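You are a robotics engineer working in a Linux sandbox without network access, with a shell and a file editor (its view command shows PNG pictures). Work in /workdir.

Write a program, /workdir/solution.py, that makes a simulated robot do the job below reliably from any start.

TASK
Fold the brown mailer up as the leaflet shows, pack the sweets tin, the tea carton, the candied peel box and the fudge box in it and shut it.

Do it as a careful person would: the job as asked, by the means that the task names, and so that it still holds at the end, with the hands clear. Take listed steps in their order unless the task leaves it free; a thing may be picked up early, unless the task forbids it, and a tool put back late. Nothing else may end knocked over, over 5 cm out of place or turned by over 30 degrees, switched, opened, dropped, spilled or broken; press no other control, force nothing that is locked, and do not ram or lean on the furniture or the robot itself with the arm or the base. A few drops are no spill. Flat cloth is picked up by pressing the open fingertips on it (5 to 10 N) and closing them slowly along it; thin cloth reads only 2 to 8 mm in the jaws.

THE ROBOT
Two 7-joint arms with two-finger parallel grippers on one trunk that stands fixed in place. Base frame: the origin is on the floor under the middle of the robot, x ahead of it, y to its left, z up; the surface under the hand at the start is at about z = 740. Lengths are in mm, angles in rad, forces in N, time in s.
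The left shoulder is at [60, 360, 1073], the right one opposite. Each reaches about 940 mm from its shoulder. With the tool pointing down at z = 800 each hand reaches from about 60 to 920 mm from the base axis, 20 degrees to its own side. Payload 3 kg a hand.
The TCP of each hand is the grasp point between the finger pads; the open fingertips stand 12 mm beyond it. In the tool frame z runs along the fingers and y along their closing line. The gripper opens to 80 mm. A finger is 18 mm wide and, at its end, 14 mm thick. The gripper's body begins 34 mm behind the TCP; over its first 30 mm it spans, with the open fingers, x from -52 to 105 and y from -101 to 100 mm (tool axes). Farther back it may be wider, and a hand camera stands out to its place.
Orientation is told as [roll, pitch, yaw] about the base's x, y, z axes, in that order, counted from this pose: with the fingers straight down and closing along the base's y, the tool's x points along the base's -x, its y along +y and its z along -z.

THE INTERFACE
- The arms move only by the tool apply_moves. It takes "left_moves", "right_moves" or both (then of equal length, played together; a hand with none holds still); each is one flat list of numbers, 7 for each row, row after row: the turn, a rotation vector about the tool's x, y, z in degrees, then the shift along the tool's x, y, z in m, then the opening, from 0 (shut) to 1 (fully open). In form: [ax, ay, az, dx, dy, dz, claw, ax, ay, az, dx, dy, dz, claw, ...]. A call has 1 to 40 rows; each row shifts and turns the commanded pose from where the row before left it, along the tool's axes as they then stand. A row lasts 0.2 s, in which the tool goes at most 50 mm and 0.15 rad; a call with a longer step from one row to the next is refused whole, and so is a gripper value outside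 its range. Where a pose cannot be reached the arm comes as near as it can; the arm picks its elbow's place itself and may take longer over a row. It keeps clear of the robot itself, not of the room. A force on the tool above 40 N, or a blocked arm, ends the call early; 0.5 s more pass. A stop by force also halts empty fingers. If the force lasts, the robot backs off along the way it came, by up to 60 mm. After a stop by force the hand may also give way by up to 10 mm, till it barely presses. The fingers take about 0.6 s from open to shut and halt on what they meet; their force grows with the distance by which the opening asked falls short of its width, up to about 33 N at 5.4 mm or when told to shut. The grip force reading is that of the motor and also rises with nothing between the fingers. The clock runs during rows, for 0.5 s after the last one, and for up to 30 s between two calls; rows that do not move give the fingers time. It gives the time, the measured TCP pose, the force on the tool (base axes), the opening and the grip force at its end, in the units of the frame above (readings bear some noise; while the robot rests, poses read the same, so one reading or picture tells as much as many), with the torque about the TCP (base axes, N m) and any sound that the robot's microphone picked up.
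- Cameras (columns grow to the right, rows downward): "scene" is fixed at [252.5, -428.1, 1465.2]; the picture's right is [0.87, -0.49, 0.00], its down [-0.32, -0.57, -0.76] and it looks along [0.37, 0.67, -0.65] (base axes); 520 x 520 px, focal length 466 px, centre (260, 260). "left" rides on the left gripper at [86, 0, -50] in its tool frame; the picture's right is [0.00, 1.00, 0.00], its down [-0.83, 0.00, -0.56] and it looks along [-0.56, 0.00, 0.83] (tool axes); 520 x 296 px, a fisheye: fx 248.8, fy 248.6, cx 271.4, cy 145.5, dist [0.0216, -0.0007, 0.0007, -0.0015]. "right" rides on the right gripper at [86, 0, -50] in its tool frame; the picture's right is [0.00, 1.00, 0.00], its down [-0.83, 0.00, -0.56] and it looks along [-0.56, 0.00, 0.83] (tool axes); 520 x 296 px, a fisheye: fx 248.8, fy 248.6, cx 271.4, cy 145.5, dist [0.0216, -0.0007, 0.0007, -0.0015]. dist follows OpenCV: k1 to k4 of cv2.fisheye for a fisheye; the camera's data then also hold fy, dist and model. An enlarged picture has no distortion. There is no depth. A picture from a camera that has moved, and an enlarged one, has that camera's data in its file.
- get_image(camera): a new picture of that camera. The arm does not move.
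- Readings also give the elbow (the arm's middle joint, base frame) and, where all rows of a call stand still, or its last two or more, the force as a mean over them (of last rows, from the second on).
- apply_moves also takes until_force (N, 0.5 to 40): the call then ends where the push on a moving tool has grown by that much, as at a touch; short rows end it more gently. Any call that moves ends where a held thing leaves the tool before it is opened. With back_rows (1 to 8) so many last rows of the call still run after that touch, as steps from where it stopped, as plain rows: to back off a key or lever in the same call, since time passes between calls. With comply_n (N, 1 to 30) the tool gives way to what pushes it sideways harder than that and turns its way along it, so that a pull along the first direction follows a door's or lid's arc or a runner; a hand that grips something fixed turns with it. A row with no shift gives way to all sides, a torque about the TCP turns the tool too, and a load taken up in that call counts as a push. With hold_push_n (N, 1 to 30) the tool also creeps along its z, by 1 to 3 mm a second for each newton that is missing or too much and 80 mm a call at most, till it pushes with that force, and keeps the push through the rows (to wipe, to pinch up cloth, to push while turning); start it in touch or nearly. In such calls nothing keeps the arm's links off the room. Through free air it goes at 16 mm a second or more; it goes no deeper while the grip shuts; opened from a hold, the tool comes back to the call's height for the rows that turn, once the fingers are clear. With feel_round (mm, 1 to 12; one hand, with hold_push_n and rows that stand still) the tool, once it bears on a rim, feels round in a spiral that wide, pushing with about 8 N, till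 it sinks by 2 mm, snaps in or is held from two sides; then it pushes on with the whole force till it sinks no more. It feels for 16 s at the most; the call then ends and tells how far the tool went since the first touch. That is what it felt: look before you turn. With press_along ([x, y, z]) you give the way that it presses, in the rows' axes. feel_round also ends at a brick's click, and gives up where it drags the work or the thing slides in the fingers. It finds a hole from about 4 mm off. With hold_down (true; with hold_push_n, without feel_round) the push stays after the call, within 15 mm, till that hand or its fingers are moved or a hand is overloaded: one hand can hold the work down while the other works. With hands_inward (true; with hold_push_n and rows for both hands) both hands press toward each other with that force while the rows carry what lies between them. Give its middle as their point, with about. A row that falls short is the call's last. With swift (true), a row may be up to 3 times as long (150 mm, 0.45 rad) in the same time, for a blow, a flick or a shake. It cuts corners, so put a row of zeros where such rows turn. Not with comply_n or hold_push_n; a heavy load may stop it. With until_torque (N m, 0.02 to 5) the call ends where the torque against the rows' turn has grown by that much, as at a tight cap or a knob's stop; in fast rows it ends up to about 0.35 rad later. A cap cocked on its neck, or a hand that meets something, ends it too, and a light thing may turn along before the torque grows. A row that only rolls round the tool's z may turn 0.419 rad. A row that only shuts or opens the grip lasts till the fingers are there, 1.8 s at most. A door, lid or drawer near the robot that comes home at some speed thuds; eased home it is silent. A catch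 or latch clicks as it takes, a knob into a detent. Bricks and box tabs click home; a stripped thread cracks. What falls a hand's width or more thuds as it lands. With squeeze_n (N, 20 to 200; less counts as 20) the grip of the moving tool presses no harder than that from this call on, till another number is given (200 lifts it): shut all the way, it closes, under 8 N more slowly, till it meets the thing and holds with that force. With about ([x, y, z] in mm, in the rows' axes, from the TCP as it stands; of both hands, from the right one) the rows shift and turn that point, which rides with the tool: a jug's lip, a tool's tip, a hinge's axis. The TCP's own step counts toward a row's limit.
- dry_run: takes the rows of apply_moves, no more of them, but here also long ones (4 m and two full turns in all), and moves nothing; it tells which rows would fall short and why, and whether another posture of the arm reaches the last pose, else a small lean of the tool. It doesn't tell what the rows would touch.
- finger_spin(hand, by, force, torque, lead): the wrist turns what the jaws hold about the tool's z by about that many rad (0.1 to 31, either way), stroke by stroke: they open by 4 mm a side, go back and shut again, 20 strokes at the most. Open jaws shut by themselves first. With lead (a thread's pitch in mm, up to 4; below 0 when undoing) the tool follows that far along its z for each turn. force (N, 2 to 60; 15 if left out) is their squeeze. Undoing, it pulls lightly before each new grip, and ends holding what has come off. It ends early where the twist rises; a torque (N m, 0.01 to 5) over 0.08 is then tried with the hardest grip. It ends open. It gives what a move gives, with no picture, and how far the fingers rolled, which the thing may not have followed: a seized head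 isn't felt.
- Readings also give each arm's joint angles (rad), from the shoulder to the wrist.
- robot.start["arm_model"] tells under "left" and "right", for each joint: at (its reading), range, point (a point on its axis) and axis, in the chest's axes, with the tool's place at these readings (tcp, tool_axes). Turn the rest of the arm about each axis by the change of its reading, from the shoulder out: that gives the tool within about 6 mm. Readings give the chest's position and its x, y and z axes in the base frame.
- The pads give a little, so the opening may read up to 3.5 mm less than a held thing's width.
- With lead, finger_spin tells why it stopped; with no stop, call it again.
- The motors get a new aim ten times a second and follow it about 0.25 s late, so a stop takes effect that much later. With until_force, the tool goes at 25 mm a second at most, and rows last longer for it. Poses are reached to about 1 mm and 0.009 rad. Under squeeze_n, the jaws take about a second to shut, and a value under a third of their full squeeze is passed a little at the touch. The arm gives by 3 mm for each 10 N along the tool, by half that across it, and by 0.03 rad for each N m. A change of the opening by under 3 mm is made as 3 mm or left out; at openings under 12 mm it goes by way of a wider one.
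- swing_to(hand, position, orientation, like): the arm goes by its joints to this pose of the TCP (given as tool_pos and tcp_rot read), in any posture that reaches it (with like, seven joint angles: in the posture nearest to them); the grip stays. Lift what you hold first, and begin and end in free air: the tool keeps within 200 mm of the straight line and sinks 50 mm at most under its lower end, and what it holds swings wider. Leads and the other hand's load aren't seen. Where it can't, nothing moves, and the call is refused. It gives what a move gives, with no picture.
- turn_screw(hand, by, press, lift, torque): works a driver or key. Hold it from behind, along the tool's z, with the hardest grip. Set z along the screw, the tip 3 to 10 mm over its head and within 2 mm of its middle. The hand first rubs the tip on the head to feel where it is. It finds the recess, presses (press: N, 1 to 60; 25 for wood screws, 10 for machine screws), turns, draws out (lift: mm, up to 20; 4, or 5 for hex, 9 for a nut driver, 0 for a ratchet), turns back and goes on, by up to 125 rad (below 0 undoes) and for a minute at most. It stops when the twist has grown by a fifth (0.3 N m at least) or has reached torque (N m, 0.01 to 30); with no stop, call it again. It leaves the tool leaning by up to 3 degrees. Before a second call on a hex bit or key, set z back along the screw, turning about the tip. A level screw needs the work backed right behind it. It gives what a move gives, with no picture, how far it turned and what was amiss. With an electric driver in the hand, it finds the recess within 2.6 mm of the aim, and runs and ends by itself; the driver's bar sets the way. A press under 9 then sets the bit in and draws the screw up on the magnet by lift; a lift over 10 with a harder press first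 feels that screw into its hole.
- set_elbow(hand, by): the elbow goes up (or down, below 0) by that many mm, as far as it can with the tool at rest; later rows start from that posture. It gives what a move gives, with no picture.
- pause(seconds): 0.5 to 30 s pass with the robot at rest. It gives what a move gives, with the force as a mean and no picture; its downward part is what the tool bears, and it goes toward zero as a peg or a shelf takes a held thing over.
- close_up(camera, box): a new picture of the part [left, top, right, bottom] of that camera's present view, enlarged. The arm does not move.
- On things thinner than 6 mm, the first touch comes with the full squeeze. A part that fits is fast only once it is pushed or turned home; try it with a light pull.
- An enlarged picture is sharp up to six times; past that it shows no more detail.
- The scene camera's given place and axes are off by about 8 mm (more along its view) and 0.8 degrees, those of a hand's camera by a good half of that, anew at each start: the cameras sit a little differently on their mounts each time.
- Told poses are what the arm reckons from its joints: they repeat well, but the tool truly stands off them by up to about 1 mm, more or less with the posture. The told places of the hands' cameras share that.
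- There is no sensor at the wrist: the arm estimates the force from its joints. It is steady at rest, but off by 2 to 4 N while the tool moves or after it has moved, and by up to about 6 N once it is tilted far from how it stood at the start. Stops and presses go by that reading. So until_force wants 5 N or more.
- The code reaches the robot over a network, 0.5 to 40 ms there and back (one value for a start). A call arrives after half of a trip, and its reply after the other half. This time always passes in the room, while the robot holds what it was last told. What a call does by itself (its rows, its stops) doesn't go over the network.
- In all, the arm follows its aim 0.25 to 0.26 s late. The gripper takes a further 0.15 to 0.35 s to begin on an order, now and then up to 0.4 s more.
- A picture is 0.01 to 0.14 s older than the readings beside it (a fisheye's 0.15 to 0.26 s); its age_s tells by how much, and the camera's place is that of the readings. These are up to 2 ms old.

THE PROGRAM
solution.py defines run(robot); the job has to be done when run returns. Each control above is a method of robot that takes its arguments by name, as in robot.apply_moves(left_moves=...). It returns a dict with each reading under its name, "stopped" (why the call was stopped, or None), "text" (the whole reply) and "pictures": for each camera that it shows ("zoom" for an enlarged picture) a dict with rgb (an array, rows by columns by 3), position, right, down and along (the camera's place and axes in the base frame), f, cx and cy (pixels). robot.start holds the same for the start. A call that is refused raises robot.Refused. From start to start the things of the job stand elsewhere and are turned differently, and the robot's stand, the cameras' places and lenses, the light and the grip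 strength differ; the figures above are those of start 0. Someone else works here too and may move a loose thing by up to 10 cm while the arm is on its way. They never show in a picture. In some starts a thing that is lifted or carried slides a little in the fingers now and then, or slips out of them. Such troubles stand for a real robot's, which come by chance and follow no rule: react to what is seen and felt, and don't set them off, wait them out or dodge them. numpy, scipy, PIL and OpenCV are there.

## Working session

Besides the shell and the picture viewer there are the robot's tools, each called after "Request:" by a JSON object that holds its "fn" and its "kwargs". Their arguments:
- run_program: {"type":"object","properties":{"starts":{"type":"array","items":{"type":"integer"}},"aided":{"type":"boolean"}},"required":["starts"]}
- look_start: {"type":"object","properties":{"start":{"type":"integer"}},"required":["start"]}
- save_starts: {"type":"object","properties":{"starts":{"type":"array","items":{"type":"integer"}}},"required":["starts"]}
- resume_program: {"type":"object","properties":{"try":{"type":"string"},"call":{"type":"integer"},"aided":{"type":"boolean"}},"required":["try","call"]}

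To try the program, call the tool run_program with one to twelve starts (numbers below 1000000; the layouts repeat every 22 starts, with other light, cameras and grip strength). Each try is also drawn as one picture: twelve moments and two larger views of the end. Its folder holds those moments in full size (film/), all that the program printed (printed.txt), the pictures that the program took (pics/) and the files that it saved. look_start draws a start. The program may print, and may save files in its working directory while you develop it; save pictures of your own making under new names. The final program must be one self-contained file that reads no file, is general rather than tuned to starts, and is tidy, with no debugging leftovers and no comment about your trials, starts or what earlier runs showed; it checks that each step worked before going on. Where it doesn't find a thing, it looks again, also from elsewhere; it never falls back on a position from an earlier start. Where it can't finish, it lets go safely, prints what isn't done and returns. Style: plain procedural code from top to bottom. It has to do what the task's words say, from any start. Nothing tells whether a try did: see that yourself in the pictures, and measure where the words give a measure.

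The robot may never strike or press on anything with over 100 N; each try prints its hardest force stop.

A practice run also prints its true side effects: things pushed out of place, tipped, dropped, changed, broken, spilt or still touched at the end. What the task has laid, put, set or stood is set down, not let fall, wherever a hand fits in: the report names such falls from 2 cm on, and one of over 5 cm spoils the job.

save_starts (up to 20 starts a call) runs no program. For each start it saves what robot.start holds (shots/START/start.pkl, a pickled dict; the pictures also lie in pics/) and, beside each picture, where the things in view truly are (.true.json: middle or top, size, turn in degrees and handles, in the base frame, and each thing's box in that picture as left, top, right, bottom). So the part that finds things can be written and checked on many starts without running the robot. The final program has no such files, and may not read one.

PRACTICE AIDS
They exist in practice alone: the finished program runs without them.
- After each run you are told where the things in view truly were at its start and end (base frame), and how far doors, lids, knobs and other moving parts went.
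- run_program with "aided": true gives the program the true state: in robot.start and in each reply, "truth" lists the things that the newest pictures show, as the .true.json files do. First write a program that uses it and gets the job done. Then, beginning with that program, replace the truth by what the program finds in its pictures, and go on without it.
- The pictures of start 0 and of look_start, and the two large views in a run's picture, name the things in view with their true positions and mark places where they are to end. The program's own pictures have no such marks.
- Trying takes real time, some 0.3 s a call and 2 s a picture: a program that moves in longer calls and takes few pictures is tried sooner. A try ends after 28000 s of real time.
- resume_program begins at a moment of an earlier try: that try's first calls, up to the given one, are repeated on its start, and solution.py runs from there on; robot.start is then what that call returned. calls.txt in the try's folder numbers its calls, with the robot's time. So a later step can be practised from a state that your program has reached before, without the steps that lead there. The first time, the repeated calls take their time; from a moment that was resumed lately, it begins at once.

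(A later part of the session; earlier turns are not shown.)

```bash
cd /workdir; ls; ls dev; ls runs | tail -5; cat dev/lib0.py
```

```text
__pycache__
dev
pics
runs
shots
solution.py
start0
arm.py
e1.py
e10.py
e11.py
e12.py
e13.py
e14.py
e15.py
e16.py
e17.py
e18.py
e2.py
e3.py
e4.py
e5.py
e6.py
e7.py
e8.py
e9.py
f1.py
f2.py
f3.py
f4.py
f5.py
g1.py
g2.py
g3.py
g4.py
geo.py
jl.py
k1.py
k2.py
kin.py
lay.py
lib0.py
mk.sh
ops.py
ops2.py
ops3.py
rect.py
top.py
top2.py
wall.py
059_start4
060_start4
061_start4
062_start4
063_start4
import numpy as np, time, pickle
from scipy.spatial.transform import Rotation as Rot
from PIL import Image
np.set_printoptions(precision=1, suppress=True, linewidth=200)
R0 = np.diag([-1., 1., -1.])
class S: pass
class Abort(Exception): pass
G = S()
def T_of(R, p):
    T = np.eye(4); T[:3,:3] = R; T[:3,3] = p; return T
def meas(h, r=None):
    r = r or G.r
    return T_of(Rot.from_euler('xyz', r[h+'_tcp_rot']).as_matrix() @ R0, r[h+'_tool_pos'])
def init(robot):
    G.robot = robot; G.r = robot.start
    G.cmd = {h: meas(h) for h in ('left','right')}
    G.claw = {h: float(np.clip(G.r[h+'_opening']/80,0,1)) for h in ('left','right')}
def rz(d): return Rot.from_euler('z', d, degrees=True).as_matrix()
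def ry(d): return Rot.from_euler('y', d, degrees=True).as_matrix()
def rx(d): return Rot.from_euler('x', d, degrees=True).as_matrix()
def interp(A, B, t):
    rv = Rot.from_matrix(A[:3,:3].T @ B[:3,:3]).as_rotvec()
    return T_of(A[:3,:3] @ Rot.from_rotvec(rv*t).as_matrix(), A[:3,3]*(1-t)+B[:3,3]*t)
def nsteps(A, B, step, turn=0.14):
    a = np.linalg.norm(Rot.from_matrix(A[:3,:3].T @ B[:3,:3]).as_rotvec())
    return max(1, int(np.ceil(max(np.linalg.norm(A[:3,3]-B[:3,3])/step, a/turn)-1e-6)))
def row(A, B, claw):
    D = np.linalg.inv(A) @ B
    return list(np.degrees(Rot.from_matrix(D[:3,:3]).as_rotvec())) + list(D[:3,3]/1000) + [float(claw)]
def move(step=40, claw=None, turn=0.14, **kw):
    """left=[T or (T,claw mm),...]"""
    paths = {h: kw.pop(h) for h in ('left','right') if h in kw}
    paths = {h: (p if isinstance(p, list) else [p]) for h, p in paths.items()}
    if claw is not None:
        for h in paths: G.claw[h] = (claw[h] if isinstance(claw, dict) else claw)/80
    n = max(len(p) for p in paths.values())
    seq = {h: [(G.cmd[h], G.claw[h])] for h in paths}
    for i in range(n):
        goal = {}
        for h in paths:
            g = paths[h][min(i,len(paths[h])-1)]
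            goal[h] = (g[0], g[1]/80) if isinstance(g, tuple) else (g, seq[h][-1][1])
        k = max(nsteps(seq[h][-1][0], goal[h][0], step, turn) for h in paths)
        for h in paths:
            A,c = seq[h][-1]
            seq[h] += [(interp(A, goal[h][0], (j+1)/k), float(np.clip(c+(goal[h][1]-c)*(j+1)/k,0,1))) for j in range(k)]
    m = len(next(iter(seq.values())))-1
    for a in range(0, m, 40):
        b = min(m, a+40)
        args = {h+'_moves': [float(v) for j in range(a,b) for v in row(seq[h][j][0], seq[h][j+1][0], seq[h][j+1][1])] for h in paths}
        G.r = G.robot.apply_moves(**args, **kw); G.n+=1
        for h in paths: G.cmd[h], G.claw[h] = seq[h][b]
        open('log.txt','a').write(repr({k:v for k,v in G.r.items() if k not in('pictures','truth','text')})+'\n')
        ex=[l for l in G.r['text'].split('\n') if l and not l.startswith(('clock','left_','right_','chest','left joints','right joints'))]
        if ex and not G.r['stopped']: print('   NOTE', ex)
        if G.r['stopped']:
            print('STOPPED', G.r['stopped'], ex)
            for h in G.cmd: G.cmd[h] = meas(h)
            if 'limit' in G.r['stopped'] or 'block' in G.r['stopped']: st('fail'); raise Abort()
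            break
        for h in paths:
            e = meas(h)[:3,3]-G.cmd[h][:3,3]
            if np.linalg.norm(e) > 6+0.7*np.linalg.norm(G.r[h+'_force']):
                print('SHORT', h, e); st('fail'); raise Abort()
    return G.r
G.n=0
def truth(name, r=None):
    for t in (r or G.r).get('truth', []):
        if t['name'] == name: return t
def angles(r=None):
    return {t['name'][13:]: t['now'] for t in (r or G.r).get('truth', []) if 'now' in t and t['name'].startswith('brown')}
def show(tag=''):
    r = G.r
    s = f"[{tag}] t={r['clock']}"
    for h in ('left','right'):
        s += f" | {h[0]} err {meas(h)[:3,3]-G.cmd[h][:3,3]} F {np.array(r[h+'_force'])} o {r[h+'_opening']}"
    print(s)
def mp(x, y, z, yaw=0, tx=0, ty=0):
    """fingertip middle at box-frame x,y,z; yaw 0 = camera toward -y of box, fingers closing along box x"""
    R = rx(tx) @ ry(ty) @ rz(yaw+90) @ R0
    return G.B @ T_of(R, np.array([x,y,z]) - 12*R[:,2])
def tip(h):
    return (np.linalg.inv(G.B) @ meas(h) @ [0,0,12,1])[:3]
def st(tag='', keys=None):
    r = G.r; s = f"[{tag}] t={r['clock']}"
    for h in ('left','right'):
        if tip(h)[2]<230 or h in getattr(G,'show',()): s += f" |{h[0]} {tip(h)} F{np.round(G.B[:3,:3].T@np.array(r[h+'_force'])).astype(int)} o{r[h+'_opening']:.1f}/{r[h+'_gripper_force']:.0f}"
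    a = angles(); a.update(derived())
    s += ' '+' '.join(f"{''.join(w[0] for w in k.split())}={v:.0f}" for k,v in a.items() if abs(v)>0.4)
    m = truth('brown mailer')
    if m: s += f" M{(np.linalg.inv(G.B)@(m['centre']+[1]))[:3]} {m['yaw']:.0f}/{m['tilt']}"
    print(s)
def setB(x,y,yaw): G.B = T_of(rz(yaw), [x,y,740])
def proj(c,P):
    d=np.array(P)-np.array(c['position']); return c['f']*(d@c['right'])/(d@c['along'])+c['cx'], c['f']*(d@c['down'])/(d@c['along'])+c['cy']
G.ims=[]
def snap(x=0,y=0,z=30,w=90):
    sc = G.sc; u,v = proj(sc,(G.B@[x,y,z,1])[:3])
    u=np.clip(u,w,520-w); v=np.clip(v,w,520-w)
    G.ims.append(G.robot.close_up(camera='scene', box=[int(u-w),int(v-w),int(u+w),int(v+w)])['pictures']['zoom']['rgb'])
def sheet(name="sheet.png", n=3):
    ims=list(G.ims)
    while len(ims)%n: ims.append(np.zeros_like(ims[0]))
    Image.fromarray(np.vstack([np.hstack(ims[i:i+n]) for i in range(0,len(ims),n)])).save(name)
def cs(a): return np.cos(np.radians(a)), np.sin(np.radians(a))
def dry(**paths):
    args={}
    for h,p in paths.items():
        seq=[G.cmd[h]]+(p if isinstance(p,list) else [p])
        args[h+'_moves']=[float(v) for j in range(len(seq)-1) for v in row(seq[j],seq[j+1],G.claw[h])]
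    return G.robot.dry_run(**args)

def run(robot):
    init(robot); load_model(robot.start.get('arm_model') or pickle.load(open('/workdir/shots/4/start.pkl','rb'))['arm_model']); G.sc=robot.start['pictures'].get('scene') or robot.get_image(camera='scene')['pictures']['scene']
    try: main(robot)
    except Abort: print('aborted')
    if G.ims: sheet()
def trueB():
    m=truth('brown mailer'); yaw=m['yaw']; c=np.array(m['centre'][:2])
    setB(c[0],c[1],yaw)
def derived():
    out={}; Bi=np.linalg.inv(G.B); a=angles()
    for nm,d,ks in (('back wall',1,('right back ear','left back ear')),('front wall',-1,('right front ear','left front ear'))):
        for k in ks:
            t=truth('brown mailer '+k)
            if t and nm not in a:
                ax=Bi[:3,:3]@t['axis']; ax=ax*np.sign(ax[2]+1e-3*d*ax[1]); out[nm]=np.degrees(np.arctan2(ax[2],d*ax[1]))
    return out
```

```bash
cd /workdir; cat dev/ops.py; echo ------; cat dev/ops2.py
```

```text
OTHER={'left':'right','right':'left'}
SG={'left':-1,'right':1}
def ang(name):
    return angles().get(name)
def look():
    G.robot.get_image(camera='scene'); 
def up(h,dz):
    T=G.cmd[h].copy(); T[2,3]+=dz; return T
def back(h,d,T=None):
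    return (G.cmd[h] if T is None else T)@T_of(np.eye(3),[0,0,-d])
def park(h,z=230):
    return mp(SG[h]*180,0,z,SG[h]*60)
def wall_grip(h,x,th=90,lean=0,d=38,dz=0):
    c,s=cs(th)
    return mp(x,-59-d*c,1.5+d*s+dz,SG[h]*90,90-th,SG[h]*lean)
def edge(th,L=61.5):
    c,sn=cs(th); return -59-L*c-1.5*sn, 1.5+L*sn-1.5*c
def front_lift(H='left'):
    L=OTHER[H]; s=SG[H]
    hold=lambda dz,dy=0: mp(s*60,45+dy,3+9*np.sin(np.radians(25))+dz,s*90,0,s*25)
    pin=lambda y,z: mp(-s*60,y-14,z,-s*90)
    move(**{H:hold(80),L:pin(-126,80)},claw={H:80,L:0})
    move(**{H:hold(5),L:pin(-126,5)},step=20)
    move(**{H:hold(-10,-2),L:pin(-126,-3)},step=2.5); st('hold')
    z0=tip(L)[2]
    move(**{L:[pin(-126,z0-0.8),pin(-120.5,z0-0.8),pin(-120.5+8,z0-2)],H:[hold(-10,-2),hold(-10,-2),hold(-10,-5)]},step=1.5); st('pre')
    for ths in ((5,10,15,20),(25,30,35),(40,45,50)):
        P=[]
        for th in ths:
            ye,ze=edge(th,61.5-np.interp(th,(0,50),(8,6)))
            P.append(pin(ye,z0-1.5+ze))
        move(**{L:P},step=5); st(f'th{th}')
    move(**{L:[pin(-112,45),pin(-128,35),pin(-128,3)],H:hold(-8,-2)},step=15); st('rel')
    P=[]
    for th in (10,15,20,30,40,50,60,70,80,88):
        ye,ze=edge(th); P.append(pin(ye+np.interp(th,(10,40,90),(2,4,4)),z0+max(2,ze-12)))
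    move(**{L:P},step=6); st(f'th{th}')
    move(**{L:pin(-112,55)},step=15); st('rel')
    move(**{H:hold(30),L:pin(-125,100)},step=20); st('up')
    move(**{H:[hold(150),park(H)],L:pin(-100,150)})
def front_twist(h,th0,x):
    if th0<45: raise Abort()
    g=lambda th,dz=0: wall_grip(h,x,th,0,38,dz)
    move(**{h:[back(h,70,g(th0)),g(th0)]},claw=40,step=25); st('at')
    move(**{h:[g(th0)]*4},claw=0); st('grip')
    move(**{h:[g(90,-1.5),g(105,-1.5),g(114,-1.5)]},turn=0.08); st('twist')
    move(**{h:[g(100,-1),g(90,0)]},turn=0.08); st('back')
    move(**{h:[g(90)]*3},claw=40); st('open')
def about(T,p,R):
    """turn pose T by box-frame rotation R about box-frame point p"""
    p=np.array(p,float); return G.B@T_of(R,p-R@p)@np.linalg.inv(G.B)@T
def rep(tag,*names):
    a=angles(); print(tag,G.r['clock'],{n:a.get(n) for n in names})
def ear_pose(h,al,sy,rho=38,z=28,tx=0,lean=10):
    s=SG[h]; c,sn=cs(al)
    e=np.array([c,-sy*sn]); n=np.array([sn,sy*c])
    p=np.array([90,sy*59])+rho*e+(1.5+9*abs(n[0])+14*abs(n[1]))*n
    return mp(s*p[0],p[1],z,s*90,tx,s*lean)
def front_ear(h,top=150):
    P=lambda al: ear_pose(h,al,-1,tx=10*min(1,max(al,0)/90))
    move(**{h:[back(h,70,P(-12)),P(-12)]},claw=0,step=30); st('ear0')
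    move(**{h:[P(a) for a in np.arange(0,top+1,15)]},step=12); st('ear1')
    G.r=G.robot.pause(seconds=4)
    move(**{h:[P(top-20),P(top-45),P(top-70),up(h,0)@np.eye(4)][:3]},step=15); st('ear2')
    move(**{h:back(h,70)})
def side_pose(h,uA,z,w,y=-8,ty=0):
    """uA: pad plane of the inner finger"""
    return (mp(SG[h]*(uA+w/2),y,z,0,0,SG[h]*ty),w)
def cam(h):
    r=G.robot.get_image(camera=h); im=r['pictures'][h]['rgb']; G.r['truth']=r.get('truth',[])
    G.ims.append(np.vstack([im,np.zeros((520-296,520,3),np.uint8)]) if any(i.shape[0]==520 for i in G.ims) else im)
def side_wall(h,hold):
    H=OTHER[h]; s=SG[h]
    A=lambda u,z,w=0,**k: side_pose(h,u,z,w,**k)
    def arc(th,w=0,r=126,low=10,ty=15):
        c,sn=cs(th); u=93+r*c+1.5*sn; z=1.5+r*sn
        c2,s2=cs(ty); d=14+w/2
        return (mp(s*(u+d*c2-low*s2),-8,z-d*s2-low*c2,0,0,s*ty),w)
    rolled=about(hold,[-s*93,0,0],ry(-s*14))
    move(**{h:[A(232,120),A(234,18,ty=15)],H:[rolled,rolled]},step=30); cam(H); st('rolled')
    move(**{h:[A(224,20,ty=15),arc(16)],H:[rolled,hold]},step=5); cam(H); st('engaged')
    move(**{h:[arc(t) for t in (24,32,40)]},step=12); cam(H); st('40')
    move(**{h:[arc(50,10),arc(60,25),arc(70,44,ty=8),arc(80,44,low=25,ty=0)]},step=12); cam(H); st('80')
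    move(**{h:[A(109,88,44)]},step=12); cam(H); st('raised')
    move(**{h:[A(98,84,44),A(89,78,44)]},step=5); cam(H); st('over1')
    move(**{h:[A(80,70,44),A(72,66,44)]},step=5); cam(H); st('over2')
    move(**{h:[A(64,60,44),A(62,42,44)]},step=6); cam(H); st('down')
    move(**{h:[A(67.5,27,44)]},step=6); cam(H); st('down2')
    for w in (30,20,14,11):
        move(**{h:[A(89.5-w/2,27,w)]*3}); st(f'w{w}')
    cam(H)
    move(**{h:[A(89.5-15,27,30)]*3}); st('open')
    move(**{h:[A(89.5-15,90,30)]},step=20); cam(H); st('away')
def press_pose(h,x,y,dz,dy=0,lean=25):
    s=SG[h]
    return mp(x,y+dy,3+9*np.sin(np.radians(lean))+dz,s*90,0,s*lean)
def front_pad(H='left'):
    L=OTHER[H]; s=SG[H]
    hold=lambda dz,dy=0: press_pose(H,s*60,45,dz,dy)
    def pad(y,z,w=80,tx=4,lean=0):
        c,sn=cs(tx); return (mp(-s*55,y+w/2*c,z+w/2*sn,-s*90,tx,-s*lean),w)
    move(**{H:hold(80),L:pad(-127,80)},claw={H:80,L:80})
    move(**{H:hold(5),L:pad(-127,6)},step=20)
    move(**{H:hold(-8,-2),L:pad(-127,-1.5)},step=2.5); st('hold')
    z0=tip(L)[2]-40*np.sin(np.radians(4))
    move(**{L:[pad(-127,z0-0.5),pad(-120.5,z0-0.5),pad(-120.5+4,z0-1)],H:[hold(-8,-2),hold(-8,-2),hold(-8,-4)]},step=1.5); st('pre')
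    for ths in ((5,10,15),(20,25,30),(35,40,45)):
        P=[]
        for th in ths:
            ye,ze=edge(th,61.5-4)
            P.append(pad(ye,z0-1+ze))
        move(**{L:P},step=5); st(f'th{th}')
    P=[]
    for th,w,low,tx,lean in ((55,60,6,4,5),(65,45,10,3,10),(75,30,13,2,15),(85,16,15,0,20)):
        ye,ze=edge(th); P.append(pad(ye,ze-low,w,tx,lean))
    g=wall_grip(L,-s*55,90,25,46)
    move(**{L:P+[(g,10),(g,0),(g,0)],H:hold(-6,-2)},step=10); st('grip')
    move(**{H:hold(30)},step=20); st('up')
    move(**{H:[hold(100),park(H)]})
def twist(L,top=122):
    s=SG[L]
    g=lambda th,dz=0: wall_grip(L,s*55,th,25,46,dz)
    move(**{L:[g(90,-2),g(105,-2),g(top,-2)]},turn=0.1); cam(L); st('twist')
    G.r=G.robot.pause(seconds=3)
    move(**{L:[g(105,-2),g(90,0)]},turn=0.1); st('back')
def base_pose(L,th,phi):
    s=SG[L]
    return about(wall_grip(L,s*55,phi,25,46),[0,59,1.5],rx(-th))
def raise_base(L,top=58):
    H=OTHER[L]; s=SG[H]
    hold=lambda dz,dy=0: press_pose(H,s*50,137,dz,dy)
    move(**{H:[hold(100),hold(5)]},claw=80,step=30)
    move(**{H:[hold(-5,-2)]},step=2.5); st('press')
    f=lambda th: base_pose(L,th,np.interp(th,(0,30,60),(90,65,58)))
    move(**{L:[f(t) for t in np.linspace(10,top,6)]},step=15); cam(L); st('raised')
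    G.r=G.robot.pause(seconds=1.5)
    move(**{L:[f(t) for t in np.linspace(top-10,0,6)]},step=15); st('lowered')
    move(**{H:[hold(3),mp(s*50,110,60,s*90,0,s*25),mp(s*70,60,130,s*90,0,s*25)]},step=15); cam(H); st('free')
def refresh():
    G.r['truth']=G.robot.get_image(camera='scene').get('truth',[])
def unfold():
    T=G.cmd['left'].copy(); T[0,3]=max(T[0,3],450); T[1,3]=min(T[1,3],380)
    move(left=T,step=45)
def byaw(): return np.degrees(np.arctan2(G.B[1,0],G.B[0,0]))
def drag(h,x,y,yaw):
    g=lambda dz=0: wall_grip(h,SG[h]*40,90,15,42,dz)
    move(**{h:[(back(h,60,g()),50),(g(),50)]},step=30)
    move(**{h:[g()]*2},claw=0); st('grip')
    B0=G.B.copy(); setB(x,y,yaw); B1=G.B.copy(); P=[]
    for t in np.linspace(0,1,7)[1:]:
        piv=T_of(np.eye(3),[0,55,0]); G.B=interp(B0@piv,B1@piv,t)@np.linalg.inv(piv); P.append(g())
    move(**{h:P},step=20,turn=0.1); refresh(); st('dragged')
    move(**{h:[g()]*2},claw=50)
    move(**{h:[(back(h,70),80)]},step=30); refresh(); st('up')
def flap_hold(h,dz,x=200):
    return mp(SG[h]*x,0,3+dz,SG[h]*90)
def pad_pose(h,x,d,y,z,tx):
    """lower edge of the pad of the finger on side d (-1 front, +1 back) at y,z; tx>0 leans outward"""
    c,sn=cs(tx); return mp(x,y-d*40*c,z+40*sn,SG[h]*90,-d*tx)
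def hinge_pt(d,r,th):
    c,sn=cs(th); return d*(59+r*c+1.5*sn), 1.5+r*sn-1.5*c
def front_a(h):
    H=OTHER[h]; x=SG[h]*30
    P=lambda y,z,tx=-0.7: mp(x,y-9*cs(tx)[0],z-9*cs(tx)[1],0,tx)
    hold=lambda dz,dy=0: mp(0,12+dy,3+9*cs(15)[1]+dz,180,-15)
    move(**{H:hold(80),h:P(-127,80)},claw={H:80,h:0},step=45)
    move(**{H:hold(5),h:P(-127,5)},step=25)
    move(**{H:hold(-8,-2),h:P(-127,-1.5)},step=2.5)
    z0=max(tip(h)[2],-0.5)+1.6
    e=-120
    move(**{h:[P(-127,z0),P(-127,z0),P(e,z0)]},step=2)
    for i in range(8):
        f=-(G.B[:3,:3].T@G.r[h+'_force'])[1]
        if f>8: break
        e+=min(2,(9.5-f)/1.8); move(**{h:P(e,z0)},step=0.8)
    dy=tip(h)[1]+9+120.5; ov=e+120.5-dy; st(f'fed {e:.1f} {ov:.1f}')
    move(**{h:[P(e+0.5,z0+7)]},step=1); st('lift')
    def A(th):
        y,z=hinge_pt(-1,61.5-ov,th); return P(y+dy,z+z0,np.interp(th,(15,50),(-0.7,8)))
    move(**{h:[A(t) for t in range(10,31,5)]},step=1.4); st('30')
    move(**{h:[A(t) for t in range(35,56,5)]},step=2); st('55')
    move(**{h:[P(-112,42,8),P(-130,35),P(-135,70)],H:[hold(-7,-2),hold(-7,-2),hold(60)]},step=15); st('rel')
def pin(h,x,y,z,lean=20):
    return mp(x,y-14,z+9*cs(lean)[1],SG[h]*90,0,SG[h]*lean)
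def front_b(h,top=145):
    H=OTHER[h]; P=lambda y,z: pin(h,SG[h]*55,y,z)
    hold=lambda dz: press_pose(H,SG[H]*60,90,dz,0,18)
    move(**{h:[P(-128,60),P(-126,4)],H:[hold(60),hold(5)]},step=30)
    move(**{H:hold(-6)},step=3); st('hold2')
    Q=[]
    for th in (10,15,20,30,40,50,60,70,80,90):
        y,z=hinge_pt(-1,61.5,th); Q.append(P(y+np.interp(th,(10,40),(2,3)),max(4,z-13)))
    move(**{h:Q[:5]},step=4); st('40')
    move(**{h:Q[5:]},step=8); st('90')
    C=lambda th: P(*hinge_pt(-1,49,th))
    move(**{h:[C(t) for t in np.linspace(100,top,5)]},step=8); st('top')
    G.r=G.robot.pause(seconds=4)
    move(**{h:[C(t) for t in np.linspace(top-15,75,4)]},step=15); st('rel')
    move(**{h:up(h,70),H:hold(100)},step=30); refresh(); st('up')
    if ang('front wall')<70: raise Abort()
def fgrip(h,th=90,dz=0,x=55,lean=20): return wall_grip(h,SG[h]*x,th,lean,44,dz)
def grip_front(h):
    move(**{h:[(back(h,60,fgrip(h)),50),(fgrip(h),50)]},step=30)
    move(**{h:[fgrip(h)]*2},claw=0); st('grip')
def let_go(h):
    move(**{h:[G.cmd[h]]*2},claw=50)
    move(**{h:[(back(h,70),80)]},step=30)
def slide(h,x,y,yaw):
    B0=G.B.copy(); setB(x,y,yaw); B1=G.B.copy(); P=[]
    for t in np.linspace(0,1,7)[1:]:
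        piv=T_of(np.eye(3),[0,55,0]); G.B=interp(B0@piv,B1@piv,t)@np.linalg.inv(piv); P.append(fgrip(h))
    move(**{h:P},step=20,turn=0.1); refresh(); st('dragged')
def crease_back(h,top=58):
    H=OTHER[h]
    hold=lambda dz,dy=0: press_pose(H,SG[H]*55,137,dz,dy,18)
    move(**{H:[hold(100),hold(5)]},claw=80,step=40)
    move(**{H:[hold(-5,-2)]},step=3); st('press')
    f=lambda th: about(fgrip(h,np.interp(th,(0,40,60),(90,70,68))),[0,59,1.5],rx(-th))
    move(**{h:[f(t) for t in np.linspace(10,top,6)]},step=15); st('raised'); snap(0,0,50,130)
    G.r=G.robot.pause(seconds=1.5)
    move(**{h:[f(t) for t in np.linspace(top-10,0,6)]},step=15); st('lowered')
    move(**{H:[hold(3),mp(SG[H]*60,115,50,SG[H]*90,0,SG[H]*18),mp(SG[H]*150,60,90,SG[H]*90)]},step=15); refresh(); st('free')
    move(**{H:[flap_hold(H,40),flap_hold(H,5)]},step=30)
    move(**{H:flap_hold(H,-5)},step=3); st('hold2')
    let_go(h)
def back3(h,x=0,top=150):
    H=OTHER[h]; P=lambda y,z,tx=0: pad_pose(h,x,1,y,z,tx)
    move(**{h:[mp(x,0,150,SG[h]*90),P(310,150),P(305,40)]},claw=80,step=45); refresh(); st('behind'); snap(0,100,50,130)
    def A(th):
        y,z=hinge_pt(1,235,th); return P(y,max(z-20,30))
    for ths in ((10,15,20,25),(30,37,45,55),(65,75,90)):
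        move(**{h:[A(t) for t in ths]},step=15); st(f'th{ths[-1]}')
    C=lambda th: P(*hinge_pt(1,215,th),0)
    move(**{h:[C(t) for t in np.linspace(100,top,6)]},step=25); st('top'); snap(0,0,50,130)
    G.r=G.robot.pause(seconds=4)
    move(**{h:[C(t) for t in np.linspace(top-10,75,7)]},step=30); st('rel')
    move(**{h:up(h,60),H:flap_hold(H,100)},step=30); refresh(); st('up'); snap(0,0,50,130)
------
def edge_pose(x,y,z,tx):
    """closed finger in line, its rear lower edge at y,z, leaning toward the front by tx"""
    c,s=cs(tx); return mp(x,y-9*c,z-9*s,0,tx)
def front_wall(h='right',top=145):
    H=OTHER[h]; x=SG[h]*38
    hold=lambda dz,dy=0: mp(SG[H]*25,20+dy,3+9*cs(24)[1]+dz,180,-24)
    def P(th,feed,low=12):
        tx=np.interp(th,(0,60,130),(12,15,32)); c,s=cs(tx)
        if th<90-tx:
            y,z=hinge_pt(-1,61.5-feed,th); return edge_pose(x,y+low*s,z-low*c,tx)
        return edge_pose(x,*hinge_pt(-1,61.5-feed-low,th),tx)
    move(**{H:hold(80),h:edge_pose(x,-128,80,12)},claw={H:80,h:0},step=45)
    move(**{H:hold(5),h:edge_pose(x,-128,5,12)},step=25)
    move(**{H:hold(-6,-2),h:P(0,-6,13)},step=4); st('hold')
    move(**{h:[P(0,2),P(6,4),P(15,4)]},step=2); st('15')
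    move(**{h:[P(t,4) for t in (25,35,45)]},step=4); st('45')
    move(**{h:[P(t,f) for t,f in ((55,3),(65,2),(75,1),(90,0))]},step=8); st('90')
    move(**{h:[P(t,0) for t in np.linspace(100,top,5)]},step=8); st('top'); snap(0,-30,50,90)
    G.r=G.robot.pause(seconds=4)
    move(**{h:[P(t,0) for t in np.linspace(top-15,75,4)]},step=15); st('rel')
    move(**{h:up(h,70),H:hold(100)},step=30); refresh(); st('up')
def back_wall(h='left',x=-20,top=150):
    H=OTHER[h]; P=lambda y,z,tx=0: pad_pose(h,x,1,y,z,tx)
    move(**{h:[P(290,150),P(305,100),P(303,20)]},claw=80,step=45); refresh(); st('behind'); snap(0,150,50,130)
    def A(th):
        y,z=hinge_pt(1,233,th); return P(y,z-12)
    for ths in ((8,15,20),(25,30,37,45),(55,65,75)):
        move(**{h:[A(t) for t in ths]},step=10); refresh(); st(f'th{ths[-1]}')
    snap(0,100,100,130)
def back_wall(h='left',x=-20,top=151):
    H=OTHER[h]; P=lambda y,z,tx=0: pad_pose(h,x,1,y,z,tx)
    move(**{h:[P(290,150),P(305,100),P(303,20)]},claw=80,step=45); refresh(); st('behind')
    def A(th):
        y,z=hinge_pt(1,233,th); return P(y,z-12)
    for ths in ((8,15,20),(25,30,37,45),(55,65,75)):
        move(**{h:[A(t) for t in ths]},step=12); refresh(); st(f'th{ths[-1]}')
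    C=lambda th: P(*hinge_pt(1,215,th),0)
    move(**{h:[C(t) for t in np.linspace(90,130,5)]},step=25); refresh(); st('130')
    move(**{h:[C(t) for t in np.linspace(140,top,2)]},step=15); refresh(); st('top'); snap(0,0,50,130)
    G.r=G.robot.pause(seconds=4)
    move(**{h:[C(t) for t in np.linspace(top-10,70,7)]},step=30); st('rel')
    move(**{h:up(h,60)},step=30); refresh(); st('up'); snap(0,0,50,130)
def back_wall(h='left',x=-30,top=141):
    def P(y,z,tx=0):
        c,s=cs(tx); return mp(x,y+9*c,z-9*s,0,-tx)
    move(**{h:[P(285,120),P(302,80),P(302,4)]},claw=0,step=45); refresh(); st('behind')
    def A(th):
        y,z=hinge_pt(1,232,th); return P(y,max(4,z-np.interp(th,(8,15,35,60),(20,20,12,16))),np.interp(th,(10,40),(0,8)))
    for ths in ((5,10,15,20),(25,30,37,45),(55,65,75)):
        move(**{h:[A(t) for t in ths]},step=12); refresh(); st(f'th{ths[-1]}')
    C=lambda r,th,tx: P(*hinge_pt(1,r,th),tx)
    move(**{h:[C(217,90,8),C(217,105,10),C(215,118,20),C(200,128,28)]},step=25); refresh(); st('128'); snap(0,0,50,130)
    move(**{h:[C(140,133,28),C(85,136,28)]},step=20); refresh(); st('slid')
    move(**{h:[C(85,top,25)]},step=5); refresh(); st('top'); snap(0,0,50,130)
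    G.r=G.robot.pause(seconds=4)
    move(**{h:[C(140,132,28),C(200,128,28),C(215,118,20),C(217,105,10),C(217,90,8),C(220,72,8)]},step=30); st('rel')
    move(**{h:up(h,60)},step=30); refresh(); st('up'); snap(0,0,50,130)
def refresh():
    G.r['truth']=G.robot.get_image(camera='scene').get('truth',[])
def fold_frame(s,d,wall,al):
    """frame of an ear (side s, d=+1 back, -1 front): origin, along, up, outward normal"""
    c,sn=cs(wall); upv=np.array([0,d*c,sn]); out=np.array([0,d*sn,-c]); ca,sa=cs(al); ex=np.array([s,0,0.])
    return np.array([s*90,d*59,1.5]), ca*ex-sa*out, upv, sa*ex+ca*out
def ear_touch(s,d,al,wall,rho,z,yaw,lean,side,w):
    R=rz(s*yaw)@rx(lean)@ry(-s*side)@rz(90)@R0
    o,e,u,n=fold_frame(s,d,wall,al)
    C=o+rho*e+(z-1.5)*u+1.5*n
    if w==0: f=C+n*(9*abs(n@R[:,0])+14*abs(n@R[:,1])+8*max(0,n@R[:,2])); f[2]=z
    else:
        f=C+n*(9*abs(n@R[:,0])+7*abs(n@R[:,1])+8*max(0,n@R[:,2])); f[2]=z
        f-=R[:,1]*np.sign(R[:2,1]@[s,1])*(w/2+7)
    return G.B@T_of(R,f-12*R[:,2])
def back_ear_path(h,top=135):
    s=SG[h]; A=(-20,20,40,60,80,100,135)
    def P(al):
        I=lambda v: np.interp(al,A,v)
        return ear_touch(s,1,al,I((77,88,88,86,84,82,80)),I((46,44,44,44,44,44,44)),I((35,36,37,37,37,37,36)),I((60,54,45,34,28,22,15)),I((33,32,30,25,20,15,14)),I((-2,-6,-10,-17,-18,-17,-15)),80)
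    return [shift(P(-20),s*60,0,110),shift(P(-20),s*22,0,40)],[P(-20)],[P(a) for a in (-10,0,10,20,30,40)],[P(a) for a in np.linspace(55,top,6)],[P(a) for a in np.linspace(top-15,70,4)]+[back(h,60,P(70))]
def back_ear(h):
    s=SG[h]; p=back_ear_path(h); stage(h,sum(p,[]))
    move(**{h:p[0]},claw=80,step=45)
    move(**{h:p[1]},step=15); refresh(); st('be0'); snap(s*100,50,60,80)
    move(**{h:p[2]},step=10); refresh(); st('be40'); snap(s*100,50,60,80)
    move(**{h:p[3]},step=12); refresh(); st('betop'); snap(s*100,50,60,80)
    G.r=G.robot.pause(seconds=4)
    move(**{h:p[4]},step=20); refresh(); st('be rel')
def front_ear_path(h,top=140):
    s=SG[h]; P=lambda al: ear_touch(s,-1,al,np.interp(al,(-15,20,90,top),(74,88,84,78)),np.interp(al,(20,60),(45,42)),30,90,10,10,80)
    return [back(h,70,P(-15)),P(-15)],[P(a) for a in np.linspace(0,top,10)],[P(a) for a in np.linspace(top-15,70,4)]+[back(h,70,P(70))]
def front_ear(h):
    s=SG[h]; p=front_ear_path(h); stage(h,sum(p,[]))
    move(**{h:p[0]},claw=80,step=30); refresh(); st('fe0')
    move(**{h:p[1]},step=12); refresh(); st('fetop'); snap(s*100,-20,60,80)
    G.r=G.robot.pause(seconds=4)
    move(**{h:p[2]},step=20); refresh(); st('fe rel')
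def shift(T,x,y,z): return T_of(np.eye(3),G.B[:3,:3]@[x,y,z])@T
```

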